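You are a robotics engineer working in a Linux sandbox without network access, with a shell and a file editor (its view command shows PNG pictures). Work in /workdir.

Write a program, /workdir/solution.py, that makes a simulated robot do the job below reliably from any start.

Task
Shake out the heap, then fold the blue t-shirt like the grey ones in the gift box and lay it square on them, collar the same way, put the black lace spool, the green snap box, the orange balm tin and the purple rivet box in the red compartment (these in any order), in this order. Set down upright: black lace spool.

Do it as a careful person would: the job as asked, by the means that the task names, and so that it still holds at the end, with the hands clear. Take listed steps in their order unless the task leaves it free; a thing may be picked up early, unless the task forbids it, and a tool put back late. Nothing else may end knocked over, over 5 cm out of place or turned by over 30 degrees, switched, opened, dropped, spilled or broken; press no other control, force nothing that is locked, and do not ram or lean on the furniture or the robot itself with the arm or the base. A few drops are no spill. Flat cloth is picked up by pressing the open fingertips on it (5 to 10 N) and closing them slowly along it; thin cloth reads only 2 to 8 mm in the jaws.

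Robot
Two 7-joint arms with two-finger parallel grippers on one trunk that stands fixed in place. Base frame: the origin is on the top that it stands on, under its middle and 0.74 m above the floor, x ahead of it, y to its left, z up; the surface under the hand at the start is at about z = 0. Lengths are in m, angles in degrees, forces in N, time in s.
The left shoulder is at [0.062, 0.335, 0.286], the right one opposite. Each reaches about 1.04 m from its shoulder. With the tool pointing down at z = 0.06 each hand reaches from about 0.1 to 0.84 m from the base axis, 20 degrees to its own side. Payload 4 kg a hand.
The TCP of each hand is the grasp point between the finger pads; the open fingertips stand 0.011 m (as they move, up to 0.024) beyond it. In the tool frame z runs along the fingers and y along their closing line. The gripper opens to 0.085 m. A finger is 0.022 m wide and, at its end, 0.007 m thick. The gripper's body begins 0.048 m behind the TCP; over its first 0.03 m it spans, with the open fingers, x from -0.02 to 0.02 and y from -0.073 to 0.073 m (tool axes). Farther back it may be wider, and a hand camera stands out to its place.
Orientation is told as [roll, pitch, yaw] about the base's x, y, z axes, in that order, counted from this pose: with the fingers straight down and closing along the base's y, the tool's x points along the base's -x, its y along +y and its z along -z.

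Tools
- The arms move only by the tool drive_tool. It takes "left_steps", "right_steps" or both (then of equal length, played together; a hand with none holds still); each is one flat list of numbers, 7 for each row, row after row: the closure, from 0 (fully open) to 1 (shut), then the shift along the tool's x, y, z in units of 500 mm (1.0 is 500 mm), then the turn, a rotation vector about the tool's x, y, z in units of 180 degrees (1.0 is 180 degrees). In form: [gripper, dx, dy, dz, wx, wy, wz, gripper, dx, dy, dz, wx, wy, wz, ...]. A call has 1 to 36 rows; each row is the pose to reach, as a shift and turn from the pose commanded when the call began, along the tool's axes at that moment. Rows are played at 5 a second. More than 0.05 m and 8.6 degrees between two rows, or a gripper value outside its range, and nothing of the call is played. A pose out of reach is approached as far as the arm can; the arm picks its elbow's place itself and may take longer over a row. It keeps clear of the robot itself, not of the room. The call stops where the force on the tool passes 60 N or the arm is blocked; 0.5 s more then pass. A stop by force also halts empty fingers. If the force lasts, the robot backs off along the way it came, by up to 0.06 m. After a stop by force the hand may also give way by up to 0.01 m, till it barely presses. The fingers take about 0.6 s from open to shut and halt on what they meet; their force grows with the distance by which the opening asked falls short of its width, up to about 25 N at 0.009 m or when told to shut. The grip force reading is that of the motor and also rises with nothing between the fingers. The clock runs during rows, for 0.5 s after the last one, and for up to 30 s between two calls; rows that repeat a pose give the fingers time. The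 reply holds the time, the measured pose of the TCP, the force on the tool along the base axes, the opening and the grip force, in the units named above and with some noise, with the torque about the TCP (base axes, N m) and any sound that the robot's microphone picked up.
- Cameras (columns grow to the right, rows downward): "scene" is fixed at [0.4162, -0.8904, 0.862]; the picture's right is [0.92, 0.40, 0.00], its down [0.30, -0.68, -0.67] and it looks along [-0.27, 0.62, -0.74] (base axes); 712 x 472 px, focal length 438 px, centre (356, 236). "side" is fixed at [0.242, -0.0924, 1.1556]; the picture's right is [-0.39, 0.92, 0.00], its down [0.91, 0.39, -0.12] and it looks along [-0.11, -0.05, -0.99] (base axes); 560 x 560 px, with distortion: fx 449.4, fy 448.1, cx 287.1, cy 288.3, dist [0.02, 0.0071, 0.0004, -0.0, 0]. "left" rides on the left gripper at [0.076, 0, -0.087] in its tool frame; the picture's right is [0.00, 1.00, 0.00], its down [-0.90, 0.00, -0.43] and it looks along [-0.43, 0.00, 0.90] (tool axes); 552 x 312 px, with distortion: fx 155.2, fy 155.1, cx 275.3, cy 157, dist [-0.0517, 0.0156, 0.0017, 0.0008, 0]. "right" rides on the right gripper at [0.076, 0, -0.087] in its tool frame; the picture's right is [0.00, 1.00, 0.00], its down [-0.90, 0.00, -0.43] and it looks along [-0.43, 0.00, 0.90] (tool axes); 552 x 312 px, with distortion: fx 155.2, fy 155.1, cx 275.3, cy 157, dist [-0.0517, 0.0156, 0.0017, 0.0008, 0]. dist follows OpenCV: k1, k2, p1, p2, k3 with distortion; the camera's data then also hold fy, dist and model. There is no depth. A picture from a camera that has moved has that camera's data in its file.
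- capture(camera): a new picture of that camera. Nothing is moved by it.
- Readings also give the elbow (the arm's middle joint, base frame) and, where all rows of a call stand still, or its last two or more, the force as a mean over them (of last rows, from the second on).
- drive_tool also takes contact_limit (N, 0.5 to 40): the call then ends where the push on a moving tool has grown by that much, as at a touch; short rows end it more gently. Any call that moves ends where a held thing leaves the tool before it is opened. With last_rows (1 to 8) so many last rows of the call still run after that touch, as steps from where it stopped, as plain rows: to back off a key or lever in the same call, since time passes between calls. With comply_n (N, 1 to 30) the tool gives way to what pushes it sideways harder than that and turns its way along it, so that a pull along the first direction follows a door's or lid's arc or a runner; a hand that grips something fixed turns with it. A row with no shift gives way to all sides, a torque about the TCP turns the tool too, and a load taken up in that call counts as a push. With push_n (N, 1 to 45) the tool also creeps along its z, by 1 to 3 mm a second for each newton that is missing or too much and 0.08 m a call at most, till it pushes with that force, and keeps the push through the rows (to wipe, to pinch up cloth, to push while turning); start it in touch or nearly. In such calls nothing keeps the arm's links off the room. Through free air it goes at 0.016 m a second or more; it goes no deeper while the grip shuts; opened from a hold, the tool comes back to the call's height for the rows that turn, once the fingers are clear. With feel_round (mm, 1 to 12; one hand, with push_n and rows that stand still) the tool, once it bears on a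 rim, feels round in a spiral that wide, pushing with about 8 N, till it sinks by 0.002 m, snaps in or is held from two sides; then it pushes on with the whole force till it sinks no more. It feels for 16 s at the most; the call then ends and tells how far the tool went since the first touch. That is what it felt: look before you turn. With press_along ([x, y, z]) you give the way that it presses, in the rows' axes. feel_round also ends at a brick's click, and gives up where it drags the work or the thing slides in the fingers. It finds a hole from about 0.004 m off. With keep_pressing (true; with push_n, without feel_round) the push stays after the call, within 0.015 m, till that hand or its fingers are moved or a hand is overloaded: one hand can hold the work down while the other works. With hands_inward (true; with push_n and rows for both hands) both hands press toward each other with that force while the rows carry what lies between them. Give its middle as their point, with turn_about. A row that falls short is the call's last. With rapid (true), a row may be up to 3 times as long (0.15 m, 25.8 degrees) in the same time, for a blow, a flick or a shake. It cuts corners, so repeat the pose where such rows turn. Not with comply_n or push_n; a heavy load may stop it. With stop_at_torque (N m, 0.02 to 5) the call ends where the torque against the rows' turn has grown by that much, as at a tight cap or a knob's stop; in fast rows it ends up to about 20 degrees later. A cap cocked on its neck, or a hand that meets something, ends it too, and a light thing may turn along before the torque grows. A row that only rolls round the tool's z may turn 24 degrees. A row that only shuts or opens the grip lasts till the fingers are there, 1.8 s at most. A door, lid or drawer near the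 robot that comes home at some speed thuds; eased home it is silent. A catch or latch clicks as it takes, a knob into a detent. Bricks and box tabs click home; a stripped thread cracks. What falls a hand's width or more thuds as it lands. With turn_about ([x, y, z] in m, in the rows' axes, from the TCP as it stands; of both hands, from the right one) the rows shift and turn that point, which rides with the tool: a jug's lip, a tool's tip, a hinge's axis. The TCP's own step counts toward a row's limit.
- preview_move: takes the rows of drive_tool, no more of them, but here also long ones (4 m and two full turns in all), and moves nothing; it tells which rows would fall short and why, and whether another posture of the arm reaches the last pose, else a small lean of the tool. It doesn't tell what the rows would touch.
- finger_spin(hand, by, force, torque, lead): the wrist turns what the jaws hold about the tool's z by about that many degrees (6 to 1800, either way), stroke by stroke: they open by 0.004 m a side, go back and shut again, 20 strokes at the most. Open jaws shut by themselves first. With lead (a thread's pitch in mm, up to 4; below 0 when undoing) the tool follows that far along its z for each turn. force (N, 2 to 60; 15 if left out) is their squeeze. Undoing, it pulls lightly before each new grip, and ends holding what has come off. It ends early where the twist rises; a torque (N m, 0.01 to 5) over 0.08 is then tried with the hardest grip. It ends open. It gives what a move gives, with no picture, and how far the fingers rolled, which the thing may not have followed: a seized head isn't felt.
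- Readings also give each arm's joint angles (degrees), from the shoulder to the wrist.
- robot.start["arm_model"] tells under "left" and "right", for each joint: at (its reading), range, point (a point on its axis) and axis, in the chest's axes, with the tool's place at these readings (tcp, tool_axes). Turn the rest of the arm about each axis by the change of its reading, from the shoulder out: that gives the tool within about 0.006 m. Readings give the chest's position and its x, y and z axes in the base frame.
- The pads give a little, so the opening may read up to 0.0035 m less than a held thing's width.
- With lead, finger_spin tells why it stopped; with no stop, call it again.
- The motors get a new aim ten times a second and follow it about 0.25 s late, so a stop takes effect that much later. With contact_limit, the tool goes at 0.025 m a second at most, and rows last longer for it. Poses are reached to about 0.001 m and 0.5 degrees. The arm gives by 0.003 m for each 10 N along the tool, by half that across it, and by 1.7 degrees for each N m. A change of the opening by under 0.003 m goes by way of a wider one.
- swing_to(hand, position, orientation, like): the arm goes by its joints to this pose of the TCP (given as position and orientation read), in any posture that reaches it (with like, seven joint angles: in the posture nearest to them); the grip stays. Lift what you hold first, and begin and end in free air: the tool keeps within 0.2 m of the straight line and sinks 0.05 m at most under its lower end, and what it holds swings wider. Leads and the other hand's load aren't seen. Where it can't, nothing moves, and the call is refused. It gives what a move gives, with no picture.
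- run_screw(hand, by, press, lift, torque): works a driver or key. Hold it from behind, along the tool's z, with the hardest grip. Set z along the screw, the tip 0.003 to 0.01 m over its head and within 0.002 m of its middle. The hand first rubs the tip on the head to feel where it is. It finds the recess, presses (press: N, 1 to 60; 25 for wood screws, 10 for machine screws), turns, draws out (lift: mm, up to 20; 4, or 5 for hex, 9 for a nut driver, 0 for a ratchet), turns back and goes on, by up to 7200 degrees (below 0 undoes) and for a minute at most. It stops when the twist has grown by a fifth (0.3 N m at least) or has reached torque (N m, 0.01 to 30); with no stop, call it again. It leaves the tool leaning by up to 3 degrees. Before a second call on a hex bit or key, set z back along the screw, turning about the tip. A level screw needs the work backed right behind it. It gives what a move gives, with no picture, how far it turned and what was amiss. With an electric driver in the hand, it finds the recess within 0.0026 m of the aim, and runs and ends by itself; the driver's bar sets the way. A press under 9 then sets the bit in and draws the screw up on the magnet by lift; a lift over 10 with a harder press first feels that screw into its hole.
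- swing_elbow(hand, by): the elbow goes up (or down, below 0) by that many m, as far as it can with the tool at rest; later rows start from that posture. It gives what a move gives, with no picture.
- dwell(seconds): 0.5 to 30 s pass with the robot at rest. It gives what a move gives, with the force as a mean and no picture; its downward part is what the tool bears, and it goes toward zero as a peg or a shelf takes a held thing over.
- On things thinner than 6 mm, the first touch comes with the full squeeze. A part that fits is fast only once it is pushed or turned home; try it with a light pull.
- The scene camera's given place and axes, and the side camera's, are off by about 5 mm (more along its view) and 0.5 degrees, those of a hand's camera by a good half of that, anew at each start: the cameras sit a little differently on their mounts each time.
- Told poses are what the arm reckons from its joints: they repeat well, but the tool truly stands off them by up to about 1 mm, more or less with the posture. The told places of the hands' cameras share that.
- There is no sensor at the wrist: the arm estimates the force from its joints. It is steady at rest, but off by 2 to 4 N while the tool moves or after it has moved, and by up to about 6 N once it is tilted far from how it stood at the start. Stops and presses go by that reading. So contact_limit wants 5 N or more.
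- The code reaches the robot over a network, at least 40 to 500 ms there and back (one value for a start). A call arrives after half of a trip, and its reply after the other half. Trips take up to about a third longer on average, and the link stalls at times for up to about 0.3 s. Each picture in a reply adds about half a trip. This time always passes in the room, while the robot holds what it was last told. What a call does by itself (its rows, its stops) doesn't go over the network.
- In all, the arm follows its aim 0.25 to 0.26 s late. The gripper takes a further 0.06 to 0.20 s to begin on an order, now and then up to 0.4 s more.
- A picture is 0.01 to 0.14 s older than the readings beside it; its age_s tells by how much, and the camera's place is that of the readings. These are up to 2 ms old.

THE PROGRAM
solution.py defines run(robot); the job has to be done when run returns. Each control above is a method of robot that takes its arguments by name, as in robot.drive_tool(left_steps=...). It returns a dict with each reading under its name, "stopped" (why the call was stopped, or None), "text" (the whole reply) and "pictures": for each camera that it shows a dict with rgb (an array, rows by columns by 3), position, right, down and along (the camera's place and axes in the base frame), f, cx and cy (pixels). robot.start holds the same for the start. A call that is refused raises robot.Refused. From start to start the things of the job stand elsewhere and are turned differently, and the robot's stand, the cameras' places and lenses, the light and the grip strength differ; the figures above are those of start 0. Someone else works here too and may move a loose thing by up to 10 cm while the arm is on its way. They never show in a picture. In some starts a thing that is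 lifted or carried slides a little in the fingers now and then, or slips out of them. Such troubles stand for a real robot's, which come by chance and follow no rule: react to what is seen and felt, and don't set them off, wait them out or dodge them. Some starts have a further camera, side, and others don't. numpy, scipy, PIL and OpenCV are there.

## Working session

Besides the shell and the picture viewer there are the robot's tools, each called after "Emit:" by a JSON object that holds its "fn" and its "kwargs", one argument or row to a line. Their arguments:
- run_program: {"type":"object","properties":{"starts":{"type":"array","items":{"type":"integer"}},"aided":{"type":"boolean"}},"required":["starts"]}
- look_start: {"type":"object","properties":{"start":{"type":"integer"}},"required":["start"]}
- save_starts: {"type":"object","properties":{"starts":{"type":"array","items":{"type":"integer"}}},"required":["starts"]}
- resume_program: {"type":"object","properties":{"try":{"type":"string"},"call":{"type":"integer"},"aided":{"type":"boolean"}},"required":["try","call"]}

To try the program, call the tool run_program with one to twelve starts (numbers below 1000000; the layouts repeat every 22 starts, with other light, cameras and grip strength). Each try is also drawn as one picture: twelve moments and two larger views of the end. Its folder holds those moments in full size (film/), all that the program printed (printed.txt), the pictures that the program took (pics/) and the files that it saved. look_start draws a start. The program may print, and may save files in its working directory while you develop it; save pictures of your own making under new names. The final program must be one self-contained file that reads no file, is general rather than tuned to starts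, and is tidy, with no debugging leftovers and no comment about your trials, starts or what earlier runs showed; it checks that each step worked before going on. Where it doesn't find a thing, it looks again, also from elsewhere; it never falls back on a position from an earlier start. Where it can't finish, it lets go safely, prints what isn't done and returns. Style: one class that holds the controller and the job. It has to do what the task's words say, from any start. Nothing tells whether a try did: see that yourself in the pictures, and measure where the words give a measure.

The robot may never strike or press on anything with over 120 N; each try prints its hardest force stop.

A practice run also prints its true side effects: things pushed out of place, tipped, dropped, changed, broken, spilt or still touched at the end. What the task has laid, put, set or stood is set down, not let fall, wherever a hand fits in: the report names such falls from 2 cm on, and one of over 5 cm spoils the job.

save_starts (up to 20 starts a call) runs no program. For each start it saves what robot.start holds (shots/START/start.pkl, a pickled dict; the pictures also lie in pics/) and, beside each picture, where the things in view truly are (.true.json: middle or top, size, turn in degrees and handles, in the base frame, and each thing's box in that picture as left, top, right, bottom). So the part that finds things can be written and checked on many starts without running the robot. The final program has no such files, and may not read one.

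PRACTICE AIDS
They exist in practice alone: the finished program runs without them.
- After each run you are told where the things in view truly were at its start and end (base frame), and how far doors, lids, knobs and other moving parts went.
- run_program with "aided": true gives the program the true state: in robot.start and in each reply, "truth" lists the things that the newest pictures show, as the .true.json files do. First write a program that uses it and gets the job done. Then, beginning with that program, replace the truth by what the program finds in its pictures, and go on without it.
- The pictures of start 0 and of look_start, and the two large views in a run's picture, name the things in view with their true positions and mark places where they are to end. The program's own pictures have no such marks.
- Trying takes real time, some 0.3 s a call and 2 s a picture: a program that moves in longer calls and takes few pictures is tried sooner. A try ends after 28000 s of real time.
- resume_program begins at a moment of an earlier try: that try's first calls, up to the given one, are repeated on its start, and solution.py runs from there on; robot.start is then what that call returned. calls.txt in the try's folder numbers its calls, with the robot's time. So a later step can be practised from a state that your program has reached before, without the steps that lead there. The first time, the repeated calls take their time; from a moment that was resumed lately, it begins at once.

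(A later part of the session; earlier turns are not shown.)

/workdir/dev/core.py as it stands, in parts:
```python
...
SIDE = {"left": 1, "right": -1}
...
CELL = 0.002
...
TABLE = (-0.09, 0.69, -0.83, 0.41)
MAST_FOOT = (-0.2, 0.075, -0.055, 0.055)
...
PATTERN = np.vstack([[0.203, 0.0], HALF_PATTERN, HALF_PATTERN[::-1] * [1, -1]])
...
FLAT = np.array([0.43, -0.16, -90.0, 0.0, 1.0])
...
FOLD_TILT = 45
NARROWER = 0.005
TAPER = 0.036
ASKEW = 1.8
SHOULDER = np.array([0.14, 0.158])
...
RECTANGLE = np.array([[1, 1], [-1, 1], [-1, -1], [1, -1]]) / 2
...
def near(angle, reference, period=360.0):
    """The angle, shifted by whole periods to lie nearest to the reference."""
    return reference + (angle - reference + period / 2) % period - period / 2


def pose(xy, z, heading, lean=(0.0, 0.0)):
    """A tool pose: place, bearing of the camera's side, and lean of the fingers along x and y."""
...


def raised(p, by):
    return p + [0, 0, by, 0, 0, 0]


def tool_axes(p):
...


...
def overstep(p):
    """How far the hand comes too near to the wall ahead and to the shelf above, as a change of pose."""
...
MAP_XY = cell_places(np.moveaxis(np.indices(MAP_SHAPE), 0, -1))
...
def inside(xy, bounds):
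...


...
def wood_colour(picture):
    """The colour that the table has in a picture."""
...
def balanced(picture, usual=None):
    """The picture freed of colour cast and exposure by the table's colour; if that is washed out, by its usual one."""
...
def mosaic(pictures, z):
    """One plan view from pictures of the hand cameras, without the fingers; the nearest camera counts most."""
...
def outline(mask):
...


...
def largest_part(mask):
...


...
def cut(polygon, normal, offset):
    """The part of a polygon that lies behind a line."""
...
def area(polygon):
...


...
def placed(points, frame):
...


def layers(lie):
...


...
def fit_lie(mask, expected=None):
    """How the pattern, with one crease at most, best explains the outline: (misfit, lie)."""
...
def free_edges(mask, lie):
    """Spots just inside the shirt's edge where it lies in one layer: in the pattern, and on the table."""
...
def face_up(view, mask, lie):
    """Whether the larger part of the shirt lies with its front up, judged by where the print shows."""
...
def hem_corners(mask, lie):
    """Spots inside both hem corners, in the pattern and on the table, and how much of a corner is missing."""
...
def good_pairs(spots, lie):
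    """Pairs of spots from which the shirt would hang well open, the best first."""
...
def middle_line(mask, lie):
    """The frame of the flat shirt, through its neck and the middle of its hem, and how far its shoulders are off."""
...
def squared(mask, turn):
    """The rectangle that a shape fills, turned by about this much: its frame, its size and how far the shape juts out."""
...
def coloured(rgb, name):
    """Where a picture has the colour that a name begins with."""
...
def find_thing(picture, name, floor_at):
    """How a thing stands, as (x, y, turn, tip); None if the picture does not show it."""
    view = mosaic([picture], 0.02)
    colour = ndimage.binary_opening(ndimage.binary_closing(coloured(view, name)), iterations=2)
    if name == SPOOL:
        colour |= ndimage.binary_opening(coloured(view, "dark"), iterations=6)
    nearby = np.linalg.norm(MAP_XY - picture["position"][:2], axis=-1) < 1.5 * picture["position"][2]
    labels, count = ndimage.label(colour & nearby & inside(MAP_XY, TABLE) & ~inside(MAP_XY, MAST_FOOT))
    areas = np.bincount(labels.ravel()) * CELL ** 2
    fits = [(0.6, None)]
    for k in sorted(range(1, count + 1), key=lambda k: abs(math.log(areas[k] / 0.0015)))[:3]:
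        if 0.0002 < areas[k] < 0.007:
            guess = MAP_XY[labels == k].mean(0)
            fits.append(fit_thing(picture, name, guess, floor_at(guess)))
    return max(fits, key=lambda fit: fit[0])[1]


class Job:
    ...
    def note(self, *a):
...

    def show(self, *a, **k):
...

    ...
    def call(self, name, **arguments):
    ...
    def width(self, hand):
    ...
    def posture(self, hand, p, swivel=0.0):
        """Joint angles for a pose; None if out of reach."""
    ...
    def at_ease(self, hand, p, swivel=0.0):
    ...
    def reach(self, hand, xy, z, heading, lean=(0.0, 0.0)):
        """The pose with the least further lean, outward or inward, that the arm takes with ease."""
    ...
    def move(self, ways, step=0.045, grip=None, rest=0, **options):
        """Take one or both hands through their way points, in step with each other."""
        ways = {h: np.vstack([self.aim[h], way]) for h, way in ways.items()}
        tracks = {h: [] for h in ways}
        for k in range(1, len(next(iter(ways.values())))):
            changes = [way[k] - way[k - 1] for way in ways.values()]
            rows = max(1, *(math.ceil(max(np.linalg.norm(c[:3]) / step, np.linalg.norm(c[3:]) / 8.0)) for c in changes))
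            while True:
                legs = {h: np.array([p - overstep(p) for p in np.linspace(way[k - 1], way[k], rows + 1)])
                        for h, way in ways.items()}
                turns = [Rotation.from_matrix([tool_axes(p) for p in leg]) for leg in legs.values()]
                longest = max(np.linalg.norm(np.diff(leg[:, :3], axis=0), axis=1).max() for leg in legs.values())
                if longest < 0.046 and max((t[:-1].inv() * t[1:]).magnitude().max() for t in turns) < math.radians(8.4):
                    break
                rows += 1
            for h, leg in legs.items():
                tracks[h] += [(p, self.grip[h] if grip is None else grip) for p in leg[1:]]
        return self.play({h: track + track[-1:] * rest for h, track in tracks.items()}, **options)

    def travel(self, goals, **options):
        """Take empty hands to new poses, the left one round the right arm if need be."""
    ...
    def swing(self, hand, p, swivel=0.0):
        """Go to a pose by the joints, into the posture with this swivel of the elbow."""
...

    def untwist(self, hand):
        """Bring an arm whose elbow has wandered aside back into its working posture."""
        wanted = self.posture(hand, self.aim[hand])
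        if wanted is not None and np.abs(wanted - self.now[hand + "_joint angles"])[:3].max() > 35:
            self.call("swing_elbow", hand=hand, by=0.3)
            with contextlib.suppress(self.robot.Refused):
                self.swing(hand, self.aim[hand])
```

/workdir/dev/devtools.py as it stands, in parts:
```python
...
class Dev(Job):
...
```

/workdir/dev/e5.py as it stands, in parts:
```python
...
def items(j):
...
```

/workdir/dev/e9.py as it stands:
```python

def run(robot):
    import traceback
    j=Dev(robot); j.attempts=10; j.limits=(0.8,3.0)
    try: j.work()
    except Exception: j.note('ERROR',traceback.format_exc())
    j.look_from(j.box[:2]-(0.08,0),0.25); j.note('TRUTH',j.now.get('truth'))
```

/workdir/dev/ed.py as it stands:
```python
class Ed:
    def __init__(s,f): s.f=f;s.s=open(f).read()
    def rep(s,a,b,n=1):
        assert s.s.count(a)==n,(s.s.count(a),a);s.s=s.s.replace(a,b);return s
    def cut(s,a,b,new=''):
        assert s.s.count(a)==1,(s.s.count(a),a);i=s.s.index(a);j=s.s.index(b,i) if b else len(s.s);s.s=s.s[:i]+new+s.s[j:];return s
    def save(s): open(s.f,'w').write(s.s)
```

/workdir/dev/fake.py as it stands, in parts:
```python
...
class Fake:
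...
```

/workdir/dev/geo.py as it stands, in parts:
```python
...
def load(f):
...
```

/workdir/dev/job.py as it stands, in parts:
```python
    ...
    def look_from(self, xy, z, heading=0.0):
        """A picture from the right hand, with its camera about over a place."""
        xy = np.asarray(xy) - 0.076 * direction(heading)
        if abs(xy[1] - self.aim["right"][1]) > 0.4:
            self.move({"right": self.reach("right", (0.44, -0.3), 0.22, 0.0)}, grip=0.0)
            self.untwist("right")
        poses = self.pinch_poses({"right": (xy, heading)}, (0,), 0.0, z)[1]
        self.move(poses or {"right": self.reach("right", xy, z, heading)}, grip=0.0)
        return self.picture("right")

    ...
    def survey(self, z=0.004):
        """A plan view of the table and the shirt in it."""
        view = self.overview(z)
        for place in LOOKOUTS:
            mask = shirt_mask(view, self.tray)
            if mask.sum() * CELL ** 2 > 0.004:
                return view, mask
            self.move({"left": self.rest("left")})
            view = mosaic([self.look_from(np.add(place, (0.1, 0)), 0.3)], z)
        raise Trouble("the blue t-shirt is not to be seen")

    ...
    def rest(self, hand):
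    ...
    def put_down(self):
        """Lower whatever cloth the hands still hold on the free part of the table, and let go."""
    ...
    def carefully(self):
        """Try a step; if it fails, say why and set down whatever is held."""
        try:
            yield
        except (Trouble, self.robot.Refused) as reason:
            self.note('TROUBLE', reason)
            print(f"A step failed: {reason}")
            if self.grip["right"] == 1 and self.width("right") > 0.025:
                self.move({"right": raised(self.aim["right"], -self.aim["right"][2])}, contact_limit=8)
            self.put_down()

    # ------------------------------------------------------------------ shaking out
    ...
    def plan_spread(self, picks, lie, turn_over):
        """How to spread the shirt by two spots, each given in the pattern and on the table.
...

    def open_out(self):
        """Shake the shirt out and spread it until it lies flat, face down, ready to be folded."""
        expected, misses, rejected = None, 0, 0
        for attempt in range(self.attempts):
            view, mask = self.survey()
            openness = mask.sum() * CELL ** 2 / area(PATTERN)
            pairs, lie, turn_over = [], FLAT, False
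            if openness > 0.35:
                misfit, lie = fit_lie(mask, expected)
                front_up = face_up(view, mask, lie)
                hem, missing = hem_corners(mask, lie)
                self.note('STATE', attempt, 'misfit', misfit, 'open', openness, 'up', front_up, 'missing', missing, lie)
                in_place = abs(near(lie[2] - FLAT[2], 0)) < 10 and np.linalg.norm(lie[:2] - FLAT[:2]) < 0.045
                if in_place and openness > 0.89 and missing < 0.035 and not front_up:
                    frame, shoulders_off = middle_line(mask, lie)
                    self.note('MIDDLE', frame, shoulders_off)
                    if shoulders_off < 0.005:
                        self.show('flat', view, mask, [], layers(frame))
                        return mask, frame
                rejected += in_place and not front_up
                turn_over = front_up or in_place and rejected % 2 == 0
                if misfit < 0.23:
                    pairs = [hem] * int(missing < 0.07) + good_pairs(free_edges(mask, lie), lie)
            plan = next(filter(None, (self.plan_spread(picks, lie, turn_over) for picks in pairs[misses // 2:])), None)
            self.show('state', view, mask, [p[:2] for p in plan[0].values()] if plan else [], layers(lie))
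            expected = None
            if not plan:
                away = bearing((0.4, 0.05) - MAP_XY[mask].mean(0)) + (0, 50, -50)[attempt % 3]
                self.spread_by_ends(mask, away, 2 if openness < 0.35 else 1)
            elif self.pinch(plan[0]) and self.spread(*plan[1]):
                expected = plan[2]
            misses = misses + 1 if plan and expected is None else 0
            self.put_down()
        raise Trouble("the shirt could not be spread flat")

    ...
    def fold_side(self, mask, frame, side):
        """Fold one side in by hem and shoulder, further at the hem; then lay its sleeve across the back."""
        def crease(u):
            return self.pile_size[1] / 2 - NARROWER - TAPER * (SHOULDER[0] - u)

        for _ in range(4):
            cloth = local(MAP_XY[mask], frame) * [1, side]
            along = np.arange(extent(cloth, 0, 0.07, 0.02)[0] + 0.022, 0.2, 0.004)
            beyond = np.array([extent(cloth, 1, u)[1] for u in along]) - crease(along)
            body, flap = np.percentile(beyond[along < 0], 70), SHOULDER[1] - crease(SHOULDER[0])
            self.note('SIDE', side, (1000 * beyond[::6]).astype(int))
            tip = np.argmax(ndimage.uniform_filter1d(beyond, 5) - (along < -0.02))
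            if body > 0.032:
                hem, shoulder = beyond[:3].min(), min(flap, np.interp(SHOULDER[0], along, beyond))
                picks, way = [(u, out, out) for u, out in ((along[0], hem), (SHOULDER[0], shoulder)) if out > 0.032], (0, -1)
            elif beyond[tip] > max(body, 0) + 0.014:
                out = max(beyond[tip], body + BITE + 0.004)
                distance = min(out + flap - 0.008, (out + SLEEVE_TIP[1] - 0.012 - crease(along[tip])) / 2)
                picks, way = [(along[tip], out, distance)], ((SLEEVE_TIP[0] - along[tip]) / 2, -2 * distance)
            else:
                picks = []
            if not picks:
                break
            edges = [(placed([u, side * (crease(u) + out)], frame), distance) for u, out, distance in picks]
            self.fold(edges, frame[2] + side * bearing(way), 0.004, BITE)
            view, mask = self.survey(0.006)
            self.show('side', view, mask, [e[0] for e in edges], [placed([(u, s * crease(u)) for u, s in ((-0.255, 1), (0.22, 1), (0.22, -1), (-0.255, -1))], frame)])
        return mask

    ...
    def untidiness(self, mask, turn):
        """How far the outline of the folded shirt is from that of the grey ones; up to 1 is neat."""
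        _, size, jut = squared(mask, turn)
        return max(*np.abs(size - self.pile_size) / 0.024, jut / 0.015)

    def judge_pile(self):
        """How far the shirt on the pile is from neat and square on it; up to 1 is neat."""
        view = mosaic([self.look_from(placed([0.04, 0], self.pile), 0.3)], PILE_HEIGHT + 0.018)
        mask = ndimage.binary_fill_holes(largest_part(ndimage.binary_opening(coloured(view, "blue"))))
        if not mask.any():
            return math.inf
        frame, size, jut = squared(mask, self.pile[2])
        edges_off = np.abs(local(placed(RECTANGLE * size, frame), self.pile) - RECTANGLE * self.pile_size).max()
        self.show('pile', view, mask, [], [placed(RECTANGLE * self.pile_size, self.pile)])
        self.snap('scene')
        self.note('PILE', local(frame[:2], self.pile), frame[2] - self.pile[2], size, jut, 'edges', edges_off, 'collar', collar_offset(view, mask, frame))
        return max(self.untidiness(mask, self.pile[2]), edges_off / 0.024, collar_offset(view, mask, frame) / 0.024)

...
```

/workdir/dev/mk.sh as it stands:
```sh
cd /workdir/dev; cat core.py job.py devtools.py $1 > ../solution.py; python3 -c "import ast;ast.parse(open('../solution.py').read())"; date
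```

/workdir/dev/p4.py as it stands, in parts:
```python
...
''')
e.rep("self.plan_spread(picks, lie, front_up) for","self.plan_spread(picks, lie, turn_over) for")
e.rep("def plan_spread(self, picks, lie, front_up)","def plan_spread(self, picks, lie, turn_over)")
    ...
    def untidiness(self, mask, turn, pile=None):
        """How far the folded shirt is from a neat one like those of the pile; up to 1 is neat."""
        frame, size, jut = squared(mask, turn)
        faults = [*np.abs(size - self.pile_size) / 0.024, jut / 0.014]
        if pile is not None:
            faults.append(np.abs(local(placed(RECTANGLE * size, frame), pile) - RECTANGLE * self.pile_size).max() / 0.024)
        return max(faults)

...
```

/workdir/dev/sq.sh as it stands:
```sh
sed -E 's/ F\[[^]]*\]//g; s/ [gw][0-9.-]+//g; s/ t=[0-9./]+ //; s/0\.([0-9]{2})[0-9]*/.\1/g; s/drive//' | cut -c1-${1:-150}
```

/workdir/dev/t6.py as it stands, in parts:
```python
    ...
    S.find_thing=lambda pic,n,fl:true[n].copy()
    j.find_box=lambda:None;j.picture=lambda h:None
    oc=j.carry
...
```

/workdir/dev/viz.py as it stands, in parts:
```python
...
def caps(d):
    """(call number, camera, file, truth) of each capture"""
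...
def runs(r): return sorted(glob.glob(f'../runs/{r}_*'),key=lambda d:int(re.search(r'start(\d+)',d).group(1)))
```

```bash
cd /workdir/dev; cat > t45.py <<'E'
import sys
from viz import *
from scipy import ndimage
for r in sys.argv[1].split(','):
  o=[]
  for d in runs(r):
    cs=caps(d);usual=C.wood_colour(load([c for c in cs if c[1]=='right'][0][2]))
    for f in sorted(glob.glob(d+'/v*pile.jpg')):
        n=int(f.split('/')[-1][1:4]);p=load([c for c in cs if c[0]==n][0][2]);p['opening']=0.085
        view=C.mosaic([C.balanced(p,usual)],C.PILE_HEIGHT+0.018)
        mask=ndimage.binary_fill_holes(C.largest_part(ndimage.binary_opening(C.coloured(view,'blue'))))
        fr,size,jut=C.squared(mask,0.)
        dent=C.cKDTree(C.outline(mask)).query(C.placed(C.RECTANGLE*size,fr))[0].max()
        o.append(f'{d[-2:]}/{n}:{dent*1000:.0f}')
  print(r,*o)
E
python3 t45.py 010,011; for r in 010 011; do for d in $(ls -d ../runs/${r}_* | grep -v 50 | sort -V); do grep -B1 'TEXT' $d/log.txt | grep -A1 drive | grep TEXT; done; done | sed -E 's/[0-9.]+/N/g' | cut -c1-110 | sort | uniq -c | sort -rn | head -12
```

```text
010 34/155:29 35/179:20 35/345:31 36/165:27 36/348:25 37/154:18 38/188:24 38/379:28 39/148:24 40/138:14 41/172:18 42/161:31 42/343:14 43/163:25 44/219:28 45/151:16
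011 46/194:15 47/126:15 48/153:11 49/152:14 52/254:66 53/249:14 54/190:17 54/357:17 55/151:24 55/318:26 56/170:31 56/337:14 57/142:17
    265    TEXT hardest press of base, trunk or arm so far: N N stops so far: N
    170    TEXT stops so far: N
    162    TEXT hardest press of base, trunk or arm so far: N N
    147    TEXT stops so far: N, the hardest at N N
     12    TEXT right hand out of reach, approached as far as the arm can: row N (row N: joint N at its end (N is at t
      3    TEXT the left forearm leant on something, up to N N
      2    TEXT the right wrist leant on something, up to N N stops so far: N, the hardest at N N
      2    TEXT the right wrist leant on something, up to N N stops so far: N
      2    TEXT the right wrist leant on something, up to N N
      2    TEXT the right forearm leant on something, up to N N hardest press of base, trunk or arm so far: N N stops 
      2    TEXT the left forearm leant on something, up to N N stops so far: N
      1    TEXT the right wrist leant on something, up to N N hardest press of base, trunk or arm so far: N N stops so
```

```bash
cd /workdir/dev; python3 sheet.py 011 'state' 6 0.42 0.1 0.72 -0.5 0.2 51; cat > t46.py <<'E'
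from fake import *
f=Fake();j=f.j
for x,z in ((0.45,0.16),(0.48,0.25),(0.52,0.25),(0.54,0.3)):
  for L in (30,40,50,60):
    p=S.pose(j.shoulder['right'][:2]+(x,0),z,60,(L,0));print(x,z,L,j.posture('right',p).round(),j.at_ease('right',p))
E
python3 t46.py
```

```text
20
0.45 0.16 30 [  0.  17.  -0. 130.  -0.   4.  60.] True
0.45 0.16 40 [  0.  18.  -0. 139.  -0. -17.  60.] True
0.45 0.16 50 [  0.  24.  -0. 148.  -0. -42.  60.] False
0.45 0.16 60 [  0.  38.  -0. 156.  -0. -74.  60.] False
0.48 0.25 30 [  0.  10.  -0. 116.  -0.  24.  60.] True
0.48 0.25 40 [  0.   7.  -0. 126.  -0.   6.  60.] True
0.48 0.25 50 [  0.   8.  -0. 136.  -0. -14.  60.] True
0.48 0.25 60 [  0.  13.  -0. 145.  -0. -38.  60.] False
0.52 0.25 30 [  0.  14.  -0. 110.  -0.  26.  60.] True
0.52 0.25 40 [  0.  12.  -0. 120.  -0.   8.  60.] True
0.52 0.25 50 [  0.  12.  -0. 130.  -0. -12.  60.] True
0.52 0.25 60 [  0.  16.  -0. 139.  -0. -35.  60.] True
0.54 0.3 30 [  0.  13.  -0. 100.  -0.  36.  60.] True
0.54 0.3 40 [  0.  10.  -0. 111.  -0.  19.  60.] True
0.54 0.3 50 [  0.   9.  -0. 122.  -0.  -0.  60.] True
0.54 0.3 60 [  0.  10.  -0. 131.  -0. -21.  60.] True
```

View /workdir/dev/m1.png

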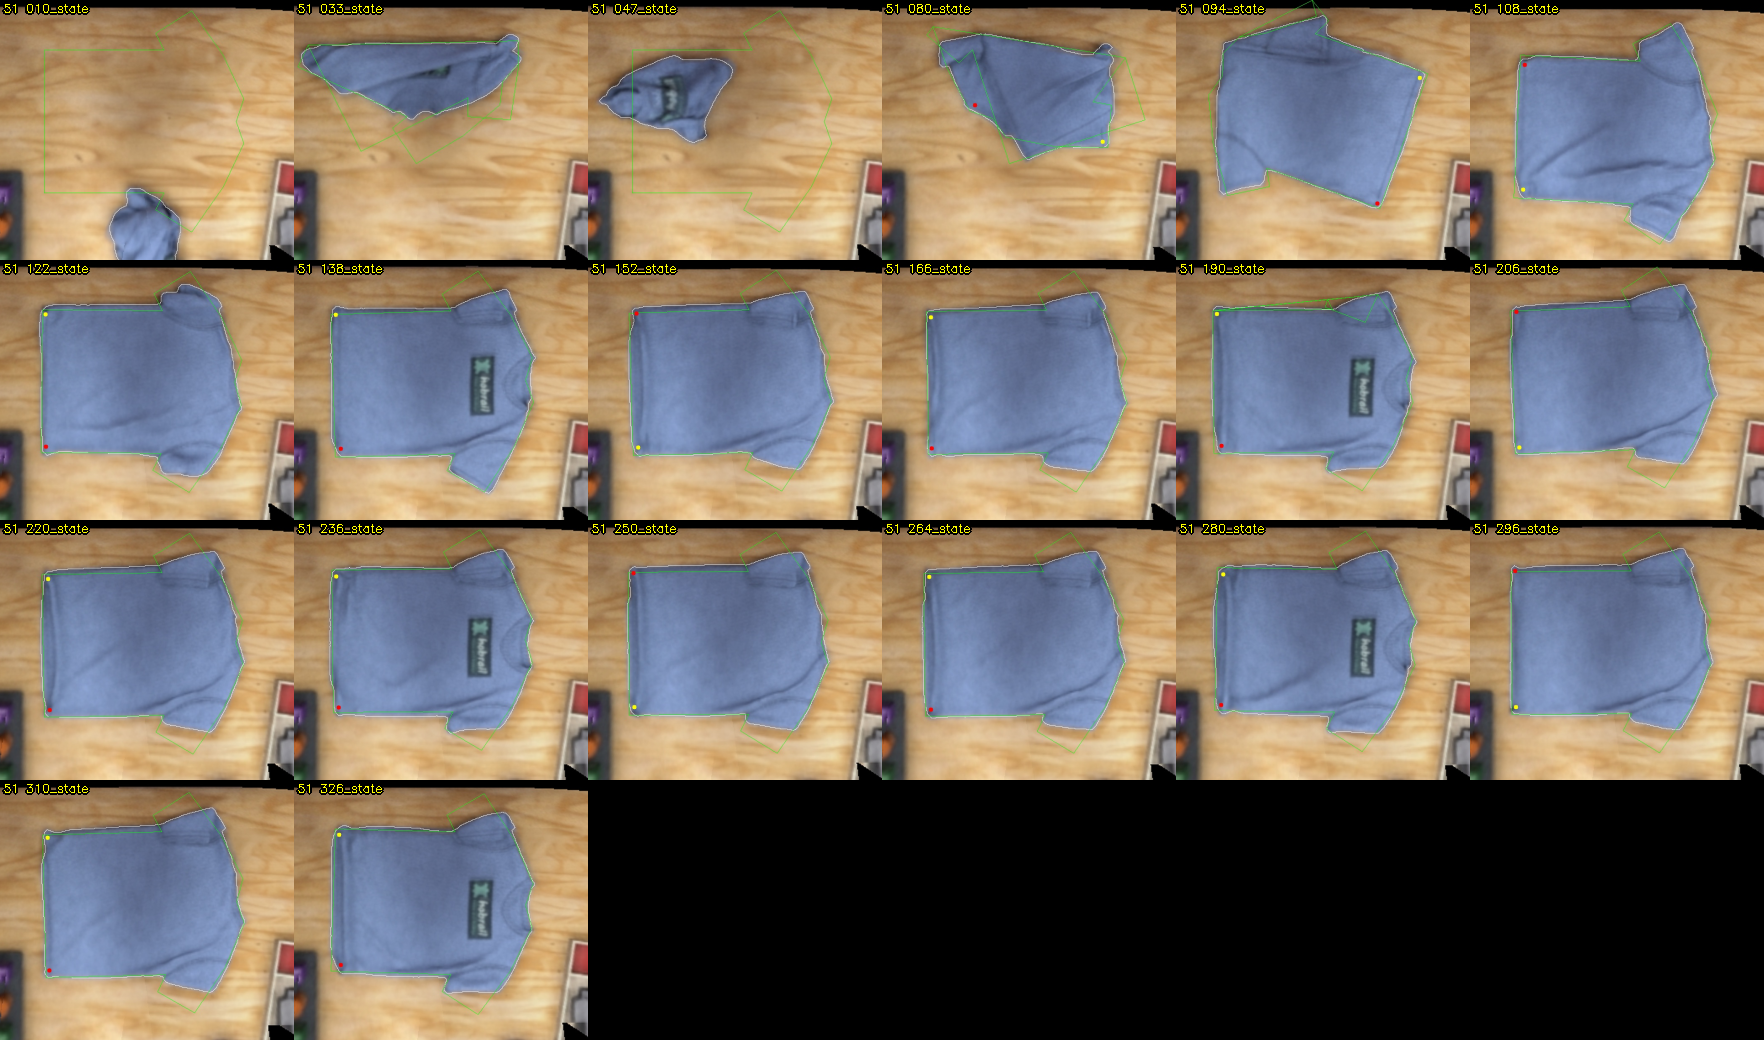

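```bash
cd /workdir/dev; cp core.py core_011.py; cp job.py job_011.py; cat > p.py <<'E'
from ed import Ed
e=Ed('core.py')
e.rep('ASKEW = 1.8','ASKEW = 0.8')
e.rep('''    labels, count = ndimage.label(colour & nearby & inside(MAP_XY, TABLE) & ~inside(MAP_XY, MAST_FOOT))
''','''    well_on_table = inside(MAP_XY, np.add(TABLE, (0.02, 0, 0.03, -0.02))) & ~inside(MAP_XY, MAST_FOOT)
    labels, count = ndimage.label(colour & nearby & well_on_table)
''')
e.rep('''        ways = {h: np.vstack([self.aim[h], way]) for h, way in ways.items()}
''','''        ways = {h: [self.aim[h], *(p - overstep(p) for p in np.atleast_2d(way))] for h, way in ways.items()}
''')
e.rep('''np.linspace(way[k - 1], way[k], rows + 1)])
                        for h, way in ways.items()}''','''np.linspace(way[k - 1], way[k], rows + 1)])
                        + np.linspace(overstep(way[k - 1]), 0, rows + 1) for h, way in ways.items()}''')
e.cut('    def untwist(self, hand):',None,'''    def wrist_turned_over(self, hand):
        return self.now[hand + "_joint angles"][5] < -45

    def untwist(self, hand):
        """Bring an arm whose wrist has turned over, or whose elbow has wandered aside, back into its working posture."""
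        here = self.aim[hand]
        if self.wrist_turned_over(hand):
            heading = -SIDE[hand] * math.copysign(60, -self.now[hand + "_joint angles"][6])
            self.move({hand: pose(self.shoulder[hand][:2] + (0.52, 0), 0.3, heading, (38, 0))})
        wanted = self.posture(hand, self.aim[hand])
        if wanted is not None and (np.abs(wanted - self.now[hand + "_joint angles"])[:5] > (35, 35, 35, 35, 90)).any():
            self.call("swing_elbow", hand=hand, by=0.3)
            with contextlib.suppress(self.robot.Refused):
                self.swing(hand, self.aim[hand])
        if np.linalg.norm(self.aim[hand][:3] - here[:3]) > 0.02:
            self.move({hand: here})
''')
e.save()
e=Ed('job.py')
e.rep('''        if abs(xy[1] - self.aim["right"][1]) > 0.4:
''','''        if self.aim["left"][1] < 0.3:
            self.move({"left": self.rest("left")})
        if abs(xy[1] - self.aim["right"][1]) > 0.4 or self.wrist_turned_over("right"):
''')
e.rep('''            self.move({"left": self.rest("left")})
            view = mosaic([self.look_from(np.add''','''            view = mosaic([self.look_from(np.add''')
e.rep('''        self.move({"left": self.rest("left")})
        for _ in range(4):
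            self.find_box''','''        for _ in range(4):
            self.find_box''')
e.cut('''    def open_out(self):''','''            plan = next(filter''','''    def open_out(self):
        """Shake the shirt out and spread it until it lies flat, face down, ready to be folded.

        Where spreading it by the hem does not make it smooth, it is stretched by the shoulders in between.
        """
        expected, misses, rejected = None, 0, 0
        for attempt in range(self.attempts):
            view, mask = self.survey()
            openness = mask.sum() * CELL ** 2 / area(PATTERN)
            pairs, lie, front_up = [], FLAT, False
            if openness > 0.35:
                misfit, lie = fit_lie(mask, expected)
                front_up = face_up(view, mask, lie)
                hem, missing = hem_corners(mask, lie)
                self.note('STATE', attempt, 'misfit', misfit, 'open', openness, 'up', front_up, 'missing', missing, lie)
                in_place = abs(near(lie[2] - FLAT[2], 0)) < 10 and np.linalg.norm(lie[:2] - FLAT[:2]) < 0.045 and not front_up
                if in_place and missing < 0.035 and openness > max(0.95 - 0.02 * rejected, 0.89):
                    frame, shoulders_off = middle_line(mask, lie)
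                    self.note('MIDDLE', frame, shoulders_off)
                    if shoulders_off < 0.005 + 0.001 * rejected:
                        self.show('flat', view, mask, [], layers(frame))
                        return mask, frame
                rejected += in_place
                if in_place and rejected % 3 == 2:
                    pairs = good_pairs([spot for spot in free_edges(mask, lie) if spot[0][0] > 0], lie)
                elif misfit < 0.23:
                    pairs = [hem] * int(missing < 0.07) + good_pairs(free_edges(mask, lie), lie)
''')
e.rep('self.plan_spread(picks, lie, turn_over) for','self.plan_spread(picks, lie, front_up) for')
e.rep('''        _, size, jut = squared(mask, turn)
        return max(*np.abs(size - self.pile_size) / 0.024, jut / 0.015)''','''        frame, size, jut = squared(mask, turn)
        missing_corner = cKDTree(outline(mask)).query(placed(RECTANGLE * size, frame))[0].max()
        return max(*np.abs(size - self.pile_size) / 0.024, jut / 0.015, missing_corner / 0.036)''')
e.save()
E
python3 p.py; cat > e10.py <<'E'

def run(robot):
    import traceback
    j=Dev(robot)
    try:
        j.swing("left", j.reach("left", (0.44, 0.1), 0.4, 0.0))
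        j.swing("right", j.reach("right", (0.35, -0.27), 0.42, 0.0))
        for hand,hd,sg in (('right',60,1),('right',-60,-1),('left',60,1),('left',-60,-1)):
            p=pose(j.shoulder[hand][:2] + (0.52, 0), 0.3, hd, (38, 8*sg))
            j.move({hand:p})
            q=j.posture(hand,p);q[4]=near(q[4]+180,0);q[5]=-q[5];q[6]=near(q[6]+180,0)
            turn = Rotation.from_matrix(tool_axes(p) * [-1, 1, -1]).as_euler("xyz", degrees=True)
            j.note('FLIP',hand,q)
            try: j.call("swing_to", hand=hand, position=p[:3].tolist(), orientation=turn.tolist(), like=q.tolist())
            except robot.Refused: pass
            j.travel({"left": j.reach("left", (0.44, 0.02), 0.4, 0.0),"right": j.reach("right", (0.34, -0.27), 0.42, 0.0)}, grip=0.0)
            j.note('UNTWIST')
            j.untwist(hand)
    except Exception: j.note('ERROR',traceback.format_exc())
E
sh mk.sh e10.py
```

```text
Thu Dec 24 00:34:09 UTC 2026
```

Emit:
{"fn": "run_program", "kwargs": {
  "starts": [0],
  "aided": true
}}

```text
start 0: the program ran to its end; ended at 144 s after 30 calls; force stops 0; side effects: none; picture: runs/012_start0/film.png
truly, at the start (base frame, m): blue t-shirt middle [0.143, -0.165, 0.03], its own corners (two of the hem, then the upper outer ends) [[0.069, -0.196, 0.002], [0.152, -0.194, 0.005], [0.186, -0.239, 0.001], [0.045, -0.128, 0.001]], the middle of its top edge [0.235, -0.123, 0.009], 18% lying open; black lace spool middle [0.055, 0.185, 0.029], turned -90.0 degrees; red compartment top [0.273, -0.534, 0.004], turned -76.0 degrees; green snap box middle [0.127, 0.185, 0.022], turned -90.0 degrees; orange balm tin middle [0.199, 0.185, 0.021], turned -90.0 degrees; purple rivet box middle [0.271, 0.185, 0.022], turned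 -90.0 degrees
truly, at the end (base frame, m): blue t-shirt middle [0.143, -0.165, 0.03], its own corners (two of the hem, then the upper outer ends) [[0.069, -0.196, 0.002], [0.152, -0.194, 0.005], [0.186, -0.239, 0.001], [0.045, -0.128, 0.001]], the middle of its top edge [0.235, -0.123, 0.009], 18% lying open; black lace spool middle [0.055, 0.185, 0.029], turned -90.0 degrees; red compartment top [0.273, -0.534, 0.004], turned -76.0 degrees; green snap box middle [0.127, 0.185, 0.022], turned -90.0 degrees; orange balm tin middle [0.199, 0.185, 0.021], turned -90.0 degrees; purple rivet box middle [0.271, 0.185, 0.022], turned -90.0 degrees
```

```bash
cd /workdir/dev; cat ../runs/012_start0/log.txt | sh sq.sh 150
```

```text
#1 swing | l [.43 .09 .39] [0 0 0] q[32 18 2 67 -1 95 -30] 
#2 swing | r [.35 -.27 .42] [0 0 0] q[10 -2 -1 88 0 94 -11] 
#3  | r [.57 -.33 .29] [60 38 8] q[-17 9 -11 112 -23 24 85] 
FLIP right [-6.924, 8.542, 0.0, 112.272, 151.012, -24.66, -9.30]
#4 swing | r [.58 -.33 .30] [60 38 8] q[-5 8 3 112 150 -25 -89] 
#5  | l [.44 .02 .40] [0 0 0] q[38 25 -1 58 1 97 -40] | r [.33 -.26 .41] [0 0 0] q[-74 -11 -68 88 170 -96 -175] 
UNTWIST
#6  | r [.58 -.33 .29] [60 38 0] q[-132 -16 -117 111 138 -30 -80] 
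#7 swing | r [.58 -.33 .30] [60 38 0] q[-137 -14 -124 111 144 -27 -84] 
   TEXT right hand out of reach, approached as far as the arm can: row 1
#8 swing | r [.58 -.32 .29] [60 38 0] q[-1 8 -1 112 1 22 59] 
#9  | r [.33 -.27 .41] [0 1 0] q[6 -4 -5 90 0 94 -11] 
#10  | r [.57 -.33 .29] [-60 38 -8] q[14 8 8 113 25 24 -86] 
FLIP right [6.924, 8.542, -0.0, 112.272, -151.012, -24.66, 9.30]
#11 swing | r [.57 -.33 .30] [-60 38 -8] q[3 9 -4 112 -149 -26 88] 
#12  | l [.44 .02 .40] [0 0 0] q[38 25 -1 58 1 97 -40] | r [.34 -.26 .42] [0 0 0] q[61 -7 43 90 -175 -95 162] 
UNTWIST
#13  | r [.58 -.32 .29] [-60 38 0] q[126 -12 121 114 -152 -24 96] 
#14 swing | r [.57 -.33 .30] [-60 38 0] q[126 -12 121 114 -152 -23 96] 
   TEXT right hand out of reach, approached as far as the arm can: row 1
#15 swing | r [.58 -.33 0.3] [-60 38 0] q[1 8 2 112 0 22 -59] 
#16  | r [.34 -.27 .42] [0 0 0] q[7 -4 -4 89 0 94 -11] 
#17  | l [.57 .33 .30] [60 38 8] q[24 8 20 113 20 23 -82] 
FLIP left [6.924, 8.542, -0.0, 112.272, -151.012, -24.66, 9.30]
#18 swing | l [.58 .33 .29] [60 38 8] q[2 9 -6 112 -149 -25 88] 
#19  | l [.43 .01 .40] [0 0 0] q[26 27 -27 56 -168 -99 132] | r [.34 -.27 .42] [0 0 0] q[7 -4 -4 89 0 95 -11] 
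UNTWIST
#20  | l [.58 .32 .30] [60 38 0] q[-10 8 -11 112 -174 -22 115] 
#21 swing | l [.58 .32 .29] [60 38 0] q[-10 8 -11 112 -174 -22 115] 
   TEXT left hand out of reach, approached as far as the arm can: row 1
#22 swing | l [.58 .33 .29] [60 38 0] q[3 8 4 113 -2 21 -58] 
#23  | l [.43 .02 .40] [0 0 0] q[30 26 -18 56 7 98 -44] 
#24  | l [.57 .32 .30] [-60 38 -8] q[-54 16 -58 111 13 23 52] 
FLIP left [-6.924, 8.542, 0.0, 112.272, 151.012, -24.66, -9.30]
#25 swing | l [.58 .32 .30] [-60 38 -8] q[-6 8 1 112 150 -25 -90] 
#26  | l [.44 .03 .39] [-2 1 0] q[75 49 106 62 123 -118 -175] | r [.34 -.27 .42] [0 0 0] q[7 -4 -4 89 0 95 -11] 
   TEXT left hand out of reach, approached as far as the arm can: row 10 (row 10: joint 6, 7 at its end (1 is at the shoulder); short by .01 m and 3.0
UNTWIST
#27  | l [.58 .33 .29] [-60 38 0] q[62 19 80 114 129 -33 -73] 
#28 swing | l [.58 .33 .29] [-60 38 0] q[48 11 56 114 150 -25 -91] 
   TEXT left hand out of reach, approached as far as the arm can: row 1
#29 swing | l [.57 .33 .29] [-60 38 0] q[-2 8 -2 113 1 21 59] 
#30  | l [.44 .03 .39] [-2 2 0] q[44 23 11 61 -4 95 -33] 
```

```bash
cd /workdir/dev; cat > t47.py <<'E'
import sys
from viz import *
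for d in runs('011'):
    L=[l for l in open(d+'/log.txt') if l.startswith('TRUTH')];P=[l for l in open(d+'/log.txt') if l.startswith('PILE')]
    if not P: continue
    T=eval(L[-1][6:])
    b=[t for t in T if t['name']=='blue t-shirt'][0]
    if d.endswith('46'): print(b);print([t for t in T if 'grey' in t['name']]);print([t for t in T if 'gift' in t['name']])
    c=np.array(b['corners'])[:,:2];print(d[-2:],b.get('size'),np.sort(cv2.minAreaRect(c.astype(np.float32))[1]).round(3),P[-1].split(']')[1])
E
python3 t47.py
```

```text
{'name': 'blue t-shirt', 'centre': [0.108, -0.555, 0.06], 'corners': [[0.191, -0.68, 0.05], [0.252, -0.507, 0.062], [0.037, -0.438, 0.061], [-0.017, -0.611, 0.06]], 'top_z': 0.086, 'own_corners': [[0.223, -0.553, 0.051], [0.189, -0.626, 0.052], [0.155, -0.527, 0.059], [0.117, -0.614, 0.065]], 'lies_open': 0.26, 'neck': [0.226, -0.594, 0.047]}
[{'name': 'folded grey t-shirt', 'centre': [0.118, -0.56, 0.035], 'size': [0.215, 0.244, 0.021], 'yaw': -107.0, 'tilt': 0, 'foot_top_z': [0.025, 0.045]}, {'name': 'folded grey t-shirt', 'centre': [0.119, -0.564, 0.014], 'size': [0.215, 0.244, 0.021], 'yaw': -107.0, 'tilt': 0, 'foot_top_z': [0.002, 0.026]}]
[{'name': 'cream gift box', 'centre': [0.155, -0.573, 0.015], 'size': [0.26, 0.37, 0.03], 'yaw': -107.0, 'tilt': 0, 'foot_top_z': [0.0, 0.03]}]
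46 None [0.183 0.226]  -1.0 [0.238, 0.199
47 None [0.196 0.229]  -2.0 [0.243, 0.211
48 None [0.201 0.226]  1.5 [0.235, 0.211
49 None [0.186 0.23 ]  0.0 [0.237, 0.21
52 None [0.188 0.263]  -0.5 [0.25, 0.222
53 None [0.181 0.233]  0.0 [0.235, 0.189
54 None [0.192 0.23 ]  2.0 [0.235, 0.21
55 None [0.202 0.226]  -2.5 [0.243, 0.21
56 None [0.201 0.235]  3.5 [0.242, 0.213
57 None [0.216 0.219]  -1.0 [0.236, 0.218
```

```bash
cd /workdir/dev; cat > p.py <<'E'
from ed import Ed
Ed('core.py').rep('NARROWER = 0.005','NARROWER = 0.002').rep('heading = -SIDE[hand] * math.copysign(60, -self.now[hand + "_joint angles"][6])','heading = SIDE[hand] * math.copysign(60, self.now[hand + "_joint angles"][6])').save()
Ed('job.py').rep('PILE_HEIGHT + 0.018)','PILE_HEIGHT + 0.025)').rep('''            if self.grip["right"] == 1 and self.width("right") > 0.025:
                self.move({"right": raised(self.aim["right"], -self.aim["right"][2])}, contact_limit=8)
            self.put_down()
''','''            with contextlib.suppress(Trouble, self.robot.Refused):
                if self.grip["right"] == 1 and self.width("right") > 0.025:
                    self.move({"right": raised(self.aim["right"], -self.aim["right"][2])}, contact_limit=8)
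                self.put_down()
''').save()
Ed('e9.py').rep('j.attempts=10','j.attempts=15').save()
E
python3 p.py; sh mk.sh e9.py; (python3 t6.py f | grep -c . ; python3 t6.py f | grep WARN | head -5; python3 t6.py c | cut -c1-150 | tail -8; python3 t6.py b 6 | cut -c1-150 | tail; python3 t6.py i 6 | cut -c1-150 | tail -12; python3 t37.py | tail -5 | cut -c1-200) 2>&1
```

```text
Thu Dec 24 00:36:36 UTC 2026
39
[ 0.48 -0.54  5.  ] [0.03, 0.03, 6, 0, 0] True 2.0
[ 0.48 -0.54  5.  ] [-0.03, -0.03, -6, 0, 0] True 1.7
WARN t=347.6 {'gap4:22', 'gap5:23'} {'left': [0.23, -0.43, 0.14, -98.62, 11.43, -28.4], 'right': [0.21, -0.59, 0.14, -92.7, 20.73, 11.5]}
[ 0.52 -0.54 -5.  ] [0, 0, 0, 0, 0] True 1.7
WARN t=375.0 {'gap4:23', 'gap5:23'} {'left': [0.23, -0.43, 0.14, -98.62, 11.43, -28.4], 'right': [0.21, -0.59, 0.14, -92.7, 20.73, 11.5]}
[ 0.52 -0.54 -5.  ] [0.03, 0.03, 6, 0, 0] True 1.7
WARN t=401.6 {'gap4:23', 'gap5:23'} {'left': [0.23, -0.43, 0.14, -98.62, 11.43, -28.4], 'right': [0.21, -0.59, 0.14, -92.7, 20.73, 11.5]}
[ 0.52 -0.54 -5.  ] [-0.03, -0.03, -6, 0, 0] True 1.5
[ 0.27 -0.53 14.  ] 37.8
[  0.31  -0.61 -14.  ] 38.40000000000002
[ 0.32 -0.54 12.  ] 36.40000000000005
[ 0.28 -0.54  5.  ] 38.199999999999974
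Traceback (most recent call last):
  File "/workdir/dev/t6.py", line 59, in <module>
    try: j.pack_things()
         ~~~~~~~~~~~~~^^
  File "/workdir/solution.py", line 1489, in pack_things
    self.stow(name, slack)
    ~~~~~~~~~^^^^^^^^^^^^^
  File "/workdir/solution.py", line 1479, in stow
    self.carry(name, tip)
    ~~~~~~~~~~^^^^^^^^^^^
  File "/workdir/dev/t6.py", line 57, in carry
    a=j.aim['right'].round(2).tolist();oc(n,tip);true[n]=j.stands[n].copy();print('   carry',n[:6],tip,a,true[n].round(2))
                                       ~~^^^^^^^
  File "/workdir/solution.py", line 1466, in carry
    self.find_box(False)
    ~~~~~~~~~~~~~^^^^^^^
TypeError: <lambda>() takes 0 positional arguments but 1 was given
Traceback (most recent call last):
  File "/workdir/dev/t6.py", line 59, in <module>
    try: j.pack_things()
         ~~~~~~~~~~~~~^^
  File "/workdir/solution.py", line 1489, in pack_things
    self.stow(name, slack)
    ~~~~~~~~~^^^^^^^^^^^^^
  File "/workdir/solution.py", line 1479, in stow
    self.carry(name, tip)
    ~~~~~~~~~~^^^^^^^^^^^
  File "/workdir/dev/t6.py", line 57, in carry
    a=j.aim['right'].round(2).tolist();oc(n,tip);true[n]=j.stands[n].copy();print('   carry',n[:6],tip,a,true[n].round(2))
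                                       ~~^^^^^^^
  File "/workdir/solution.py", line 1466, in carry
    self.find_box(False)
    ~~~~~~~~~~~~~^^^^^^^
TypeError: <lambda>() takes 0 positional arguments but 1 was given
Traceback (most recent call last):
  File "/workdir/dev/t6.py", line 59, in <module>
    try: j.pack_things()
         ~~~~~~~~~~~~~^^
  File "/workdir/solution.py", line 1489, in pack_things
    self.stow(name, slack)
    ~~~~~~~~~^^^^^^^^^^^^^
  File "/workdir/solution.py", line 1479, in stow
    self.carry(name, tip)
    ~~~~~~~~~~^^^^^^^^^^^
  File "/workdir/dev/t6.py", line 57, in carry
    a=j.aim['right'].round(2).tolist();oc(n,tip);true[n]=j.stands[n].copy();print('   carry',n[:6],tip,a,true[n].round(2))
                                       ~~^^^^^^^
  File "/workdir/solution.py", line 1466, in carry
    self.find_box(False)
    ~~~~~~~~~~~~~^^^^^^^
TypeError: <lambda>() takes 0 positional arguments but 1 was given
Traceback (most recent call last):
  File "/workdir/dev/t6.py", line 59, in <module>
    try: j.pack_things()
         ~~~~~~~~~~~~~^^
  File "/workdir/solution.py", line 1489, in pack_things
    self.stow(name, slack)
    ~~~~~~~~~^^^^^^^^^^^^^
  File "/workdir/solution.py", line 1479, in stow
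    self.carry(name, tip)
    ~~~~~~~~~~^^^^^^^^^^^
  File "/workdir/dev/t6.py", line 57, in carry
    a=j.aim['right'].round(2).tolist();oc(n,tip);true[n]=j.stands[n].copy();print('   carry',n[:6],tip,a,true[n].round(2))
                                       ~~^^^^^^^
  File "/workdir/solution.py", line 1466, in carry
    self.find_box(False)
    ~~~~~~~~~~~~~^^^^^^^
TypeError: <lambda>() takes 0 positional arguments but 1 was given
[ 0.27 -0.53 14.  ] [0.055, 0.185, 0, 0]
  time 22.599999999999998
[  0.31  -0.61 -14.  ] [0.45, -0.1, 30, 90]
  time 22.800000000000008
[ 0.32 -0.54 12.  ] [0.4, -0.3, 170, 90]
  time 22.400000000000006
[ 0.28 -0.54  5.  ] [0.35, 0.05, -100, 90]
  time 22.80000000000001
1 8 6 21 7 True
19 1    span 0.31199999999999994 0.304 False
2 8 6 21 7 True
17 1    span 0.31199999999999994 0.304 False
1 8 6 22 7 True
```

```bash
cd /workdir/dev; sed -i 's/j.find_box=lambda:None/j.find_box=lambda v:None/' t6.py; python3 t6.py i 6 2>&1 | grep -vE 'carry' | cut -c1-150 | tail -12
```

```text
[ 0.27 -0.53 14.  ] [0.055, 0.185, 0, 0]
  time 96.40000000000002
[  0.31  -0.61 -14.  ] [0.45, -0.1, 30, 90]
  time 119.39999999999982
[ 0.32 -0.54 12.  ] [0.4, -0.3, 170, 90]
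  time 113.3999999999997
[ 0.28 -0.54  5.  ] [0.35, 0.05, -100, 90]
  time 99.79999999999973
```

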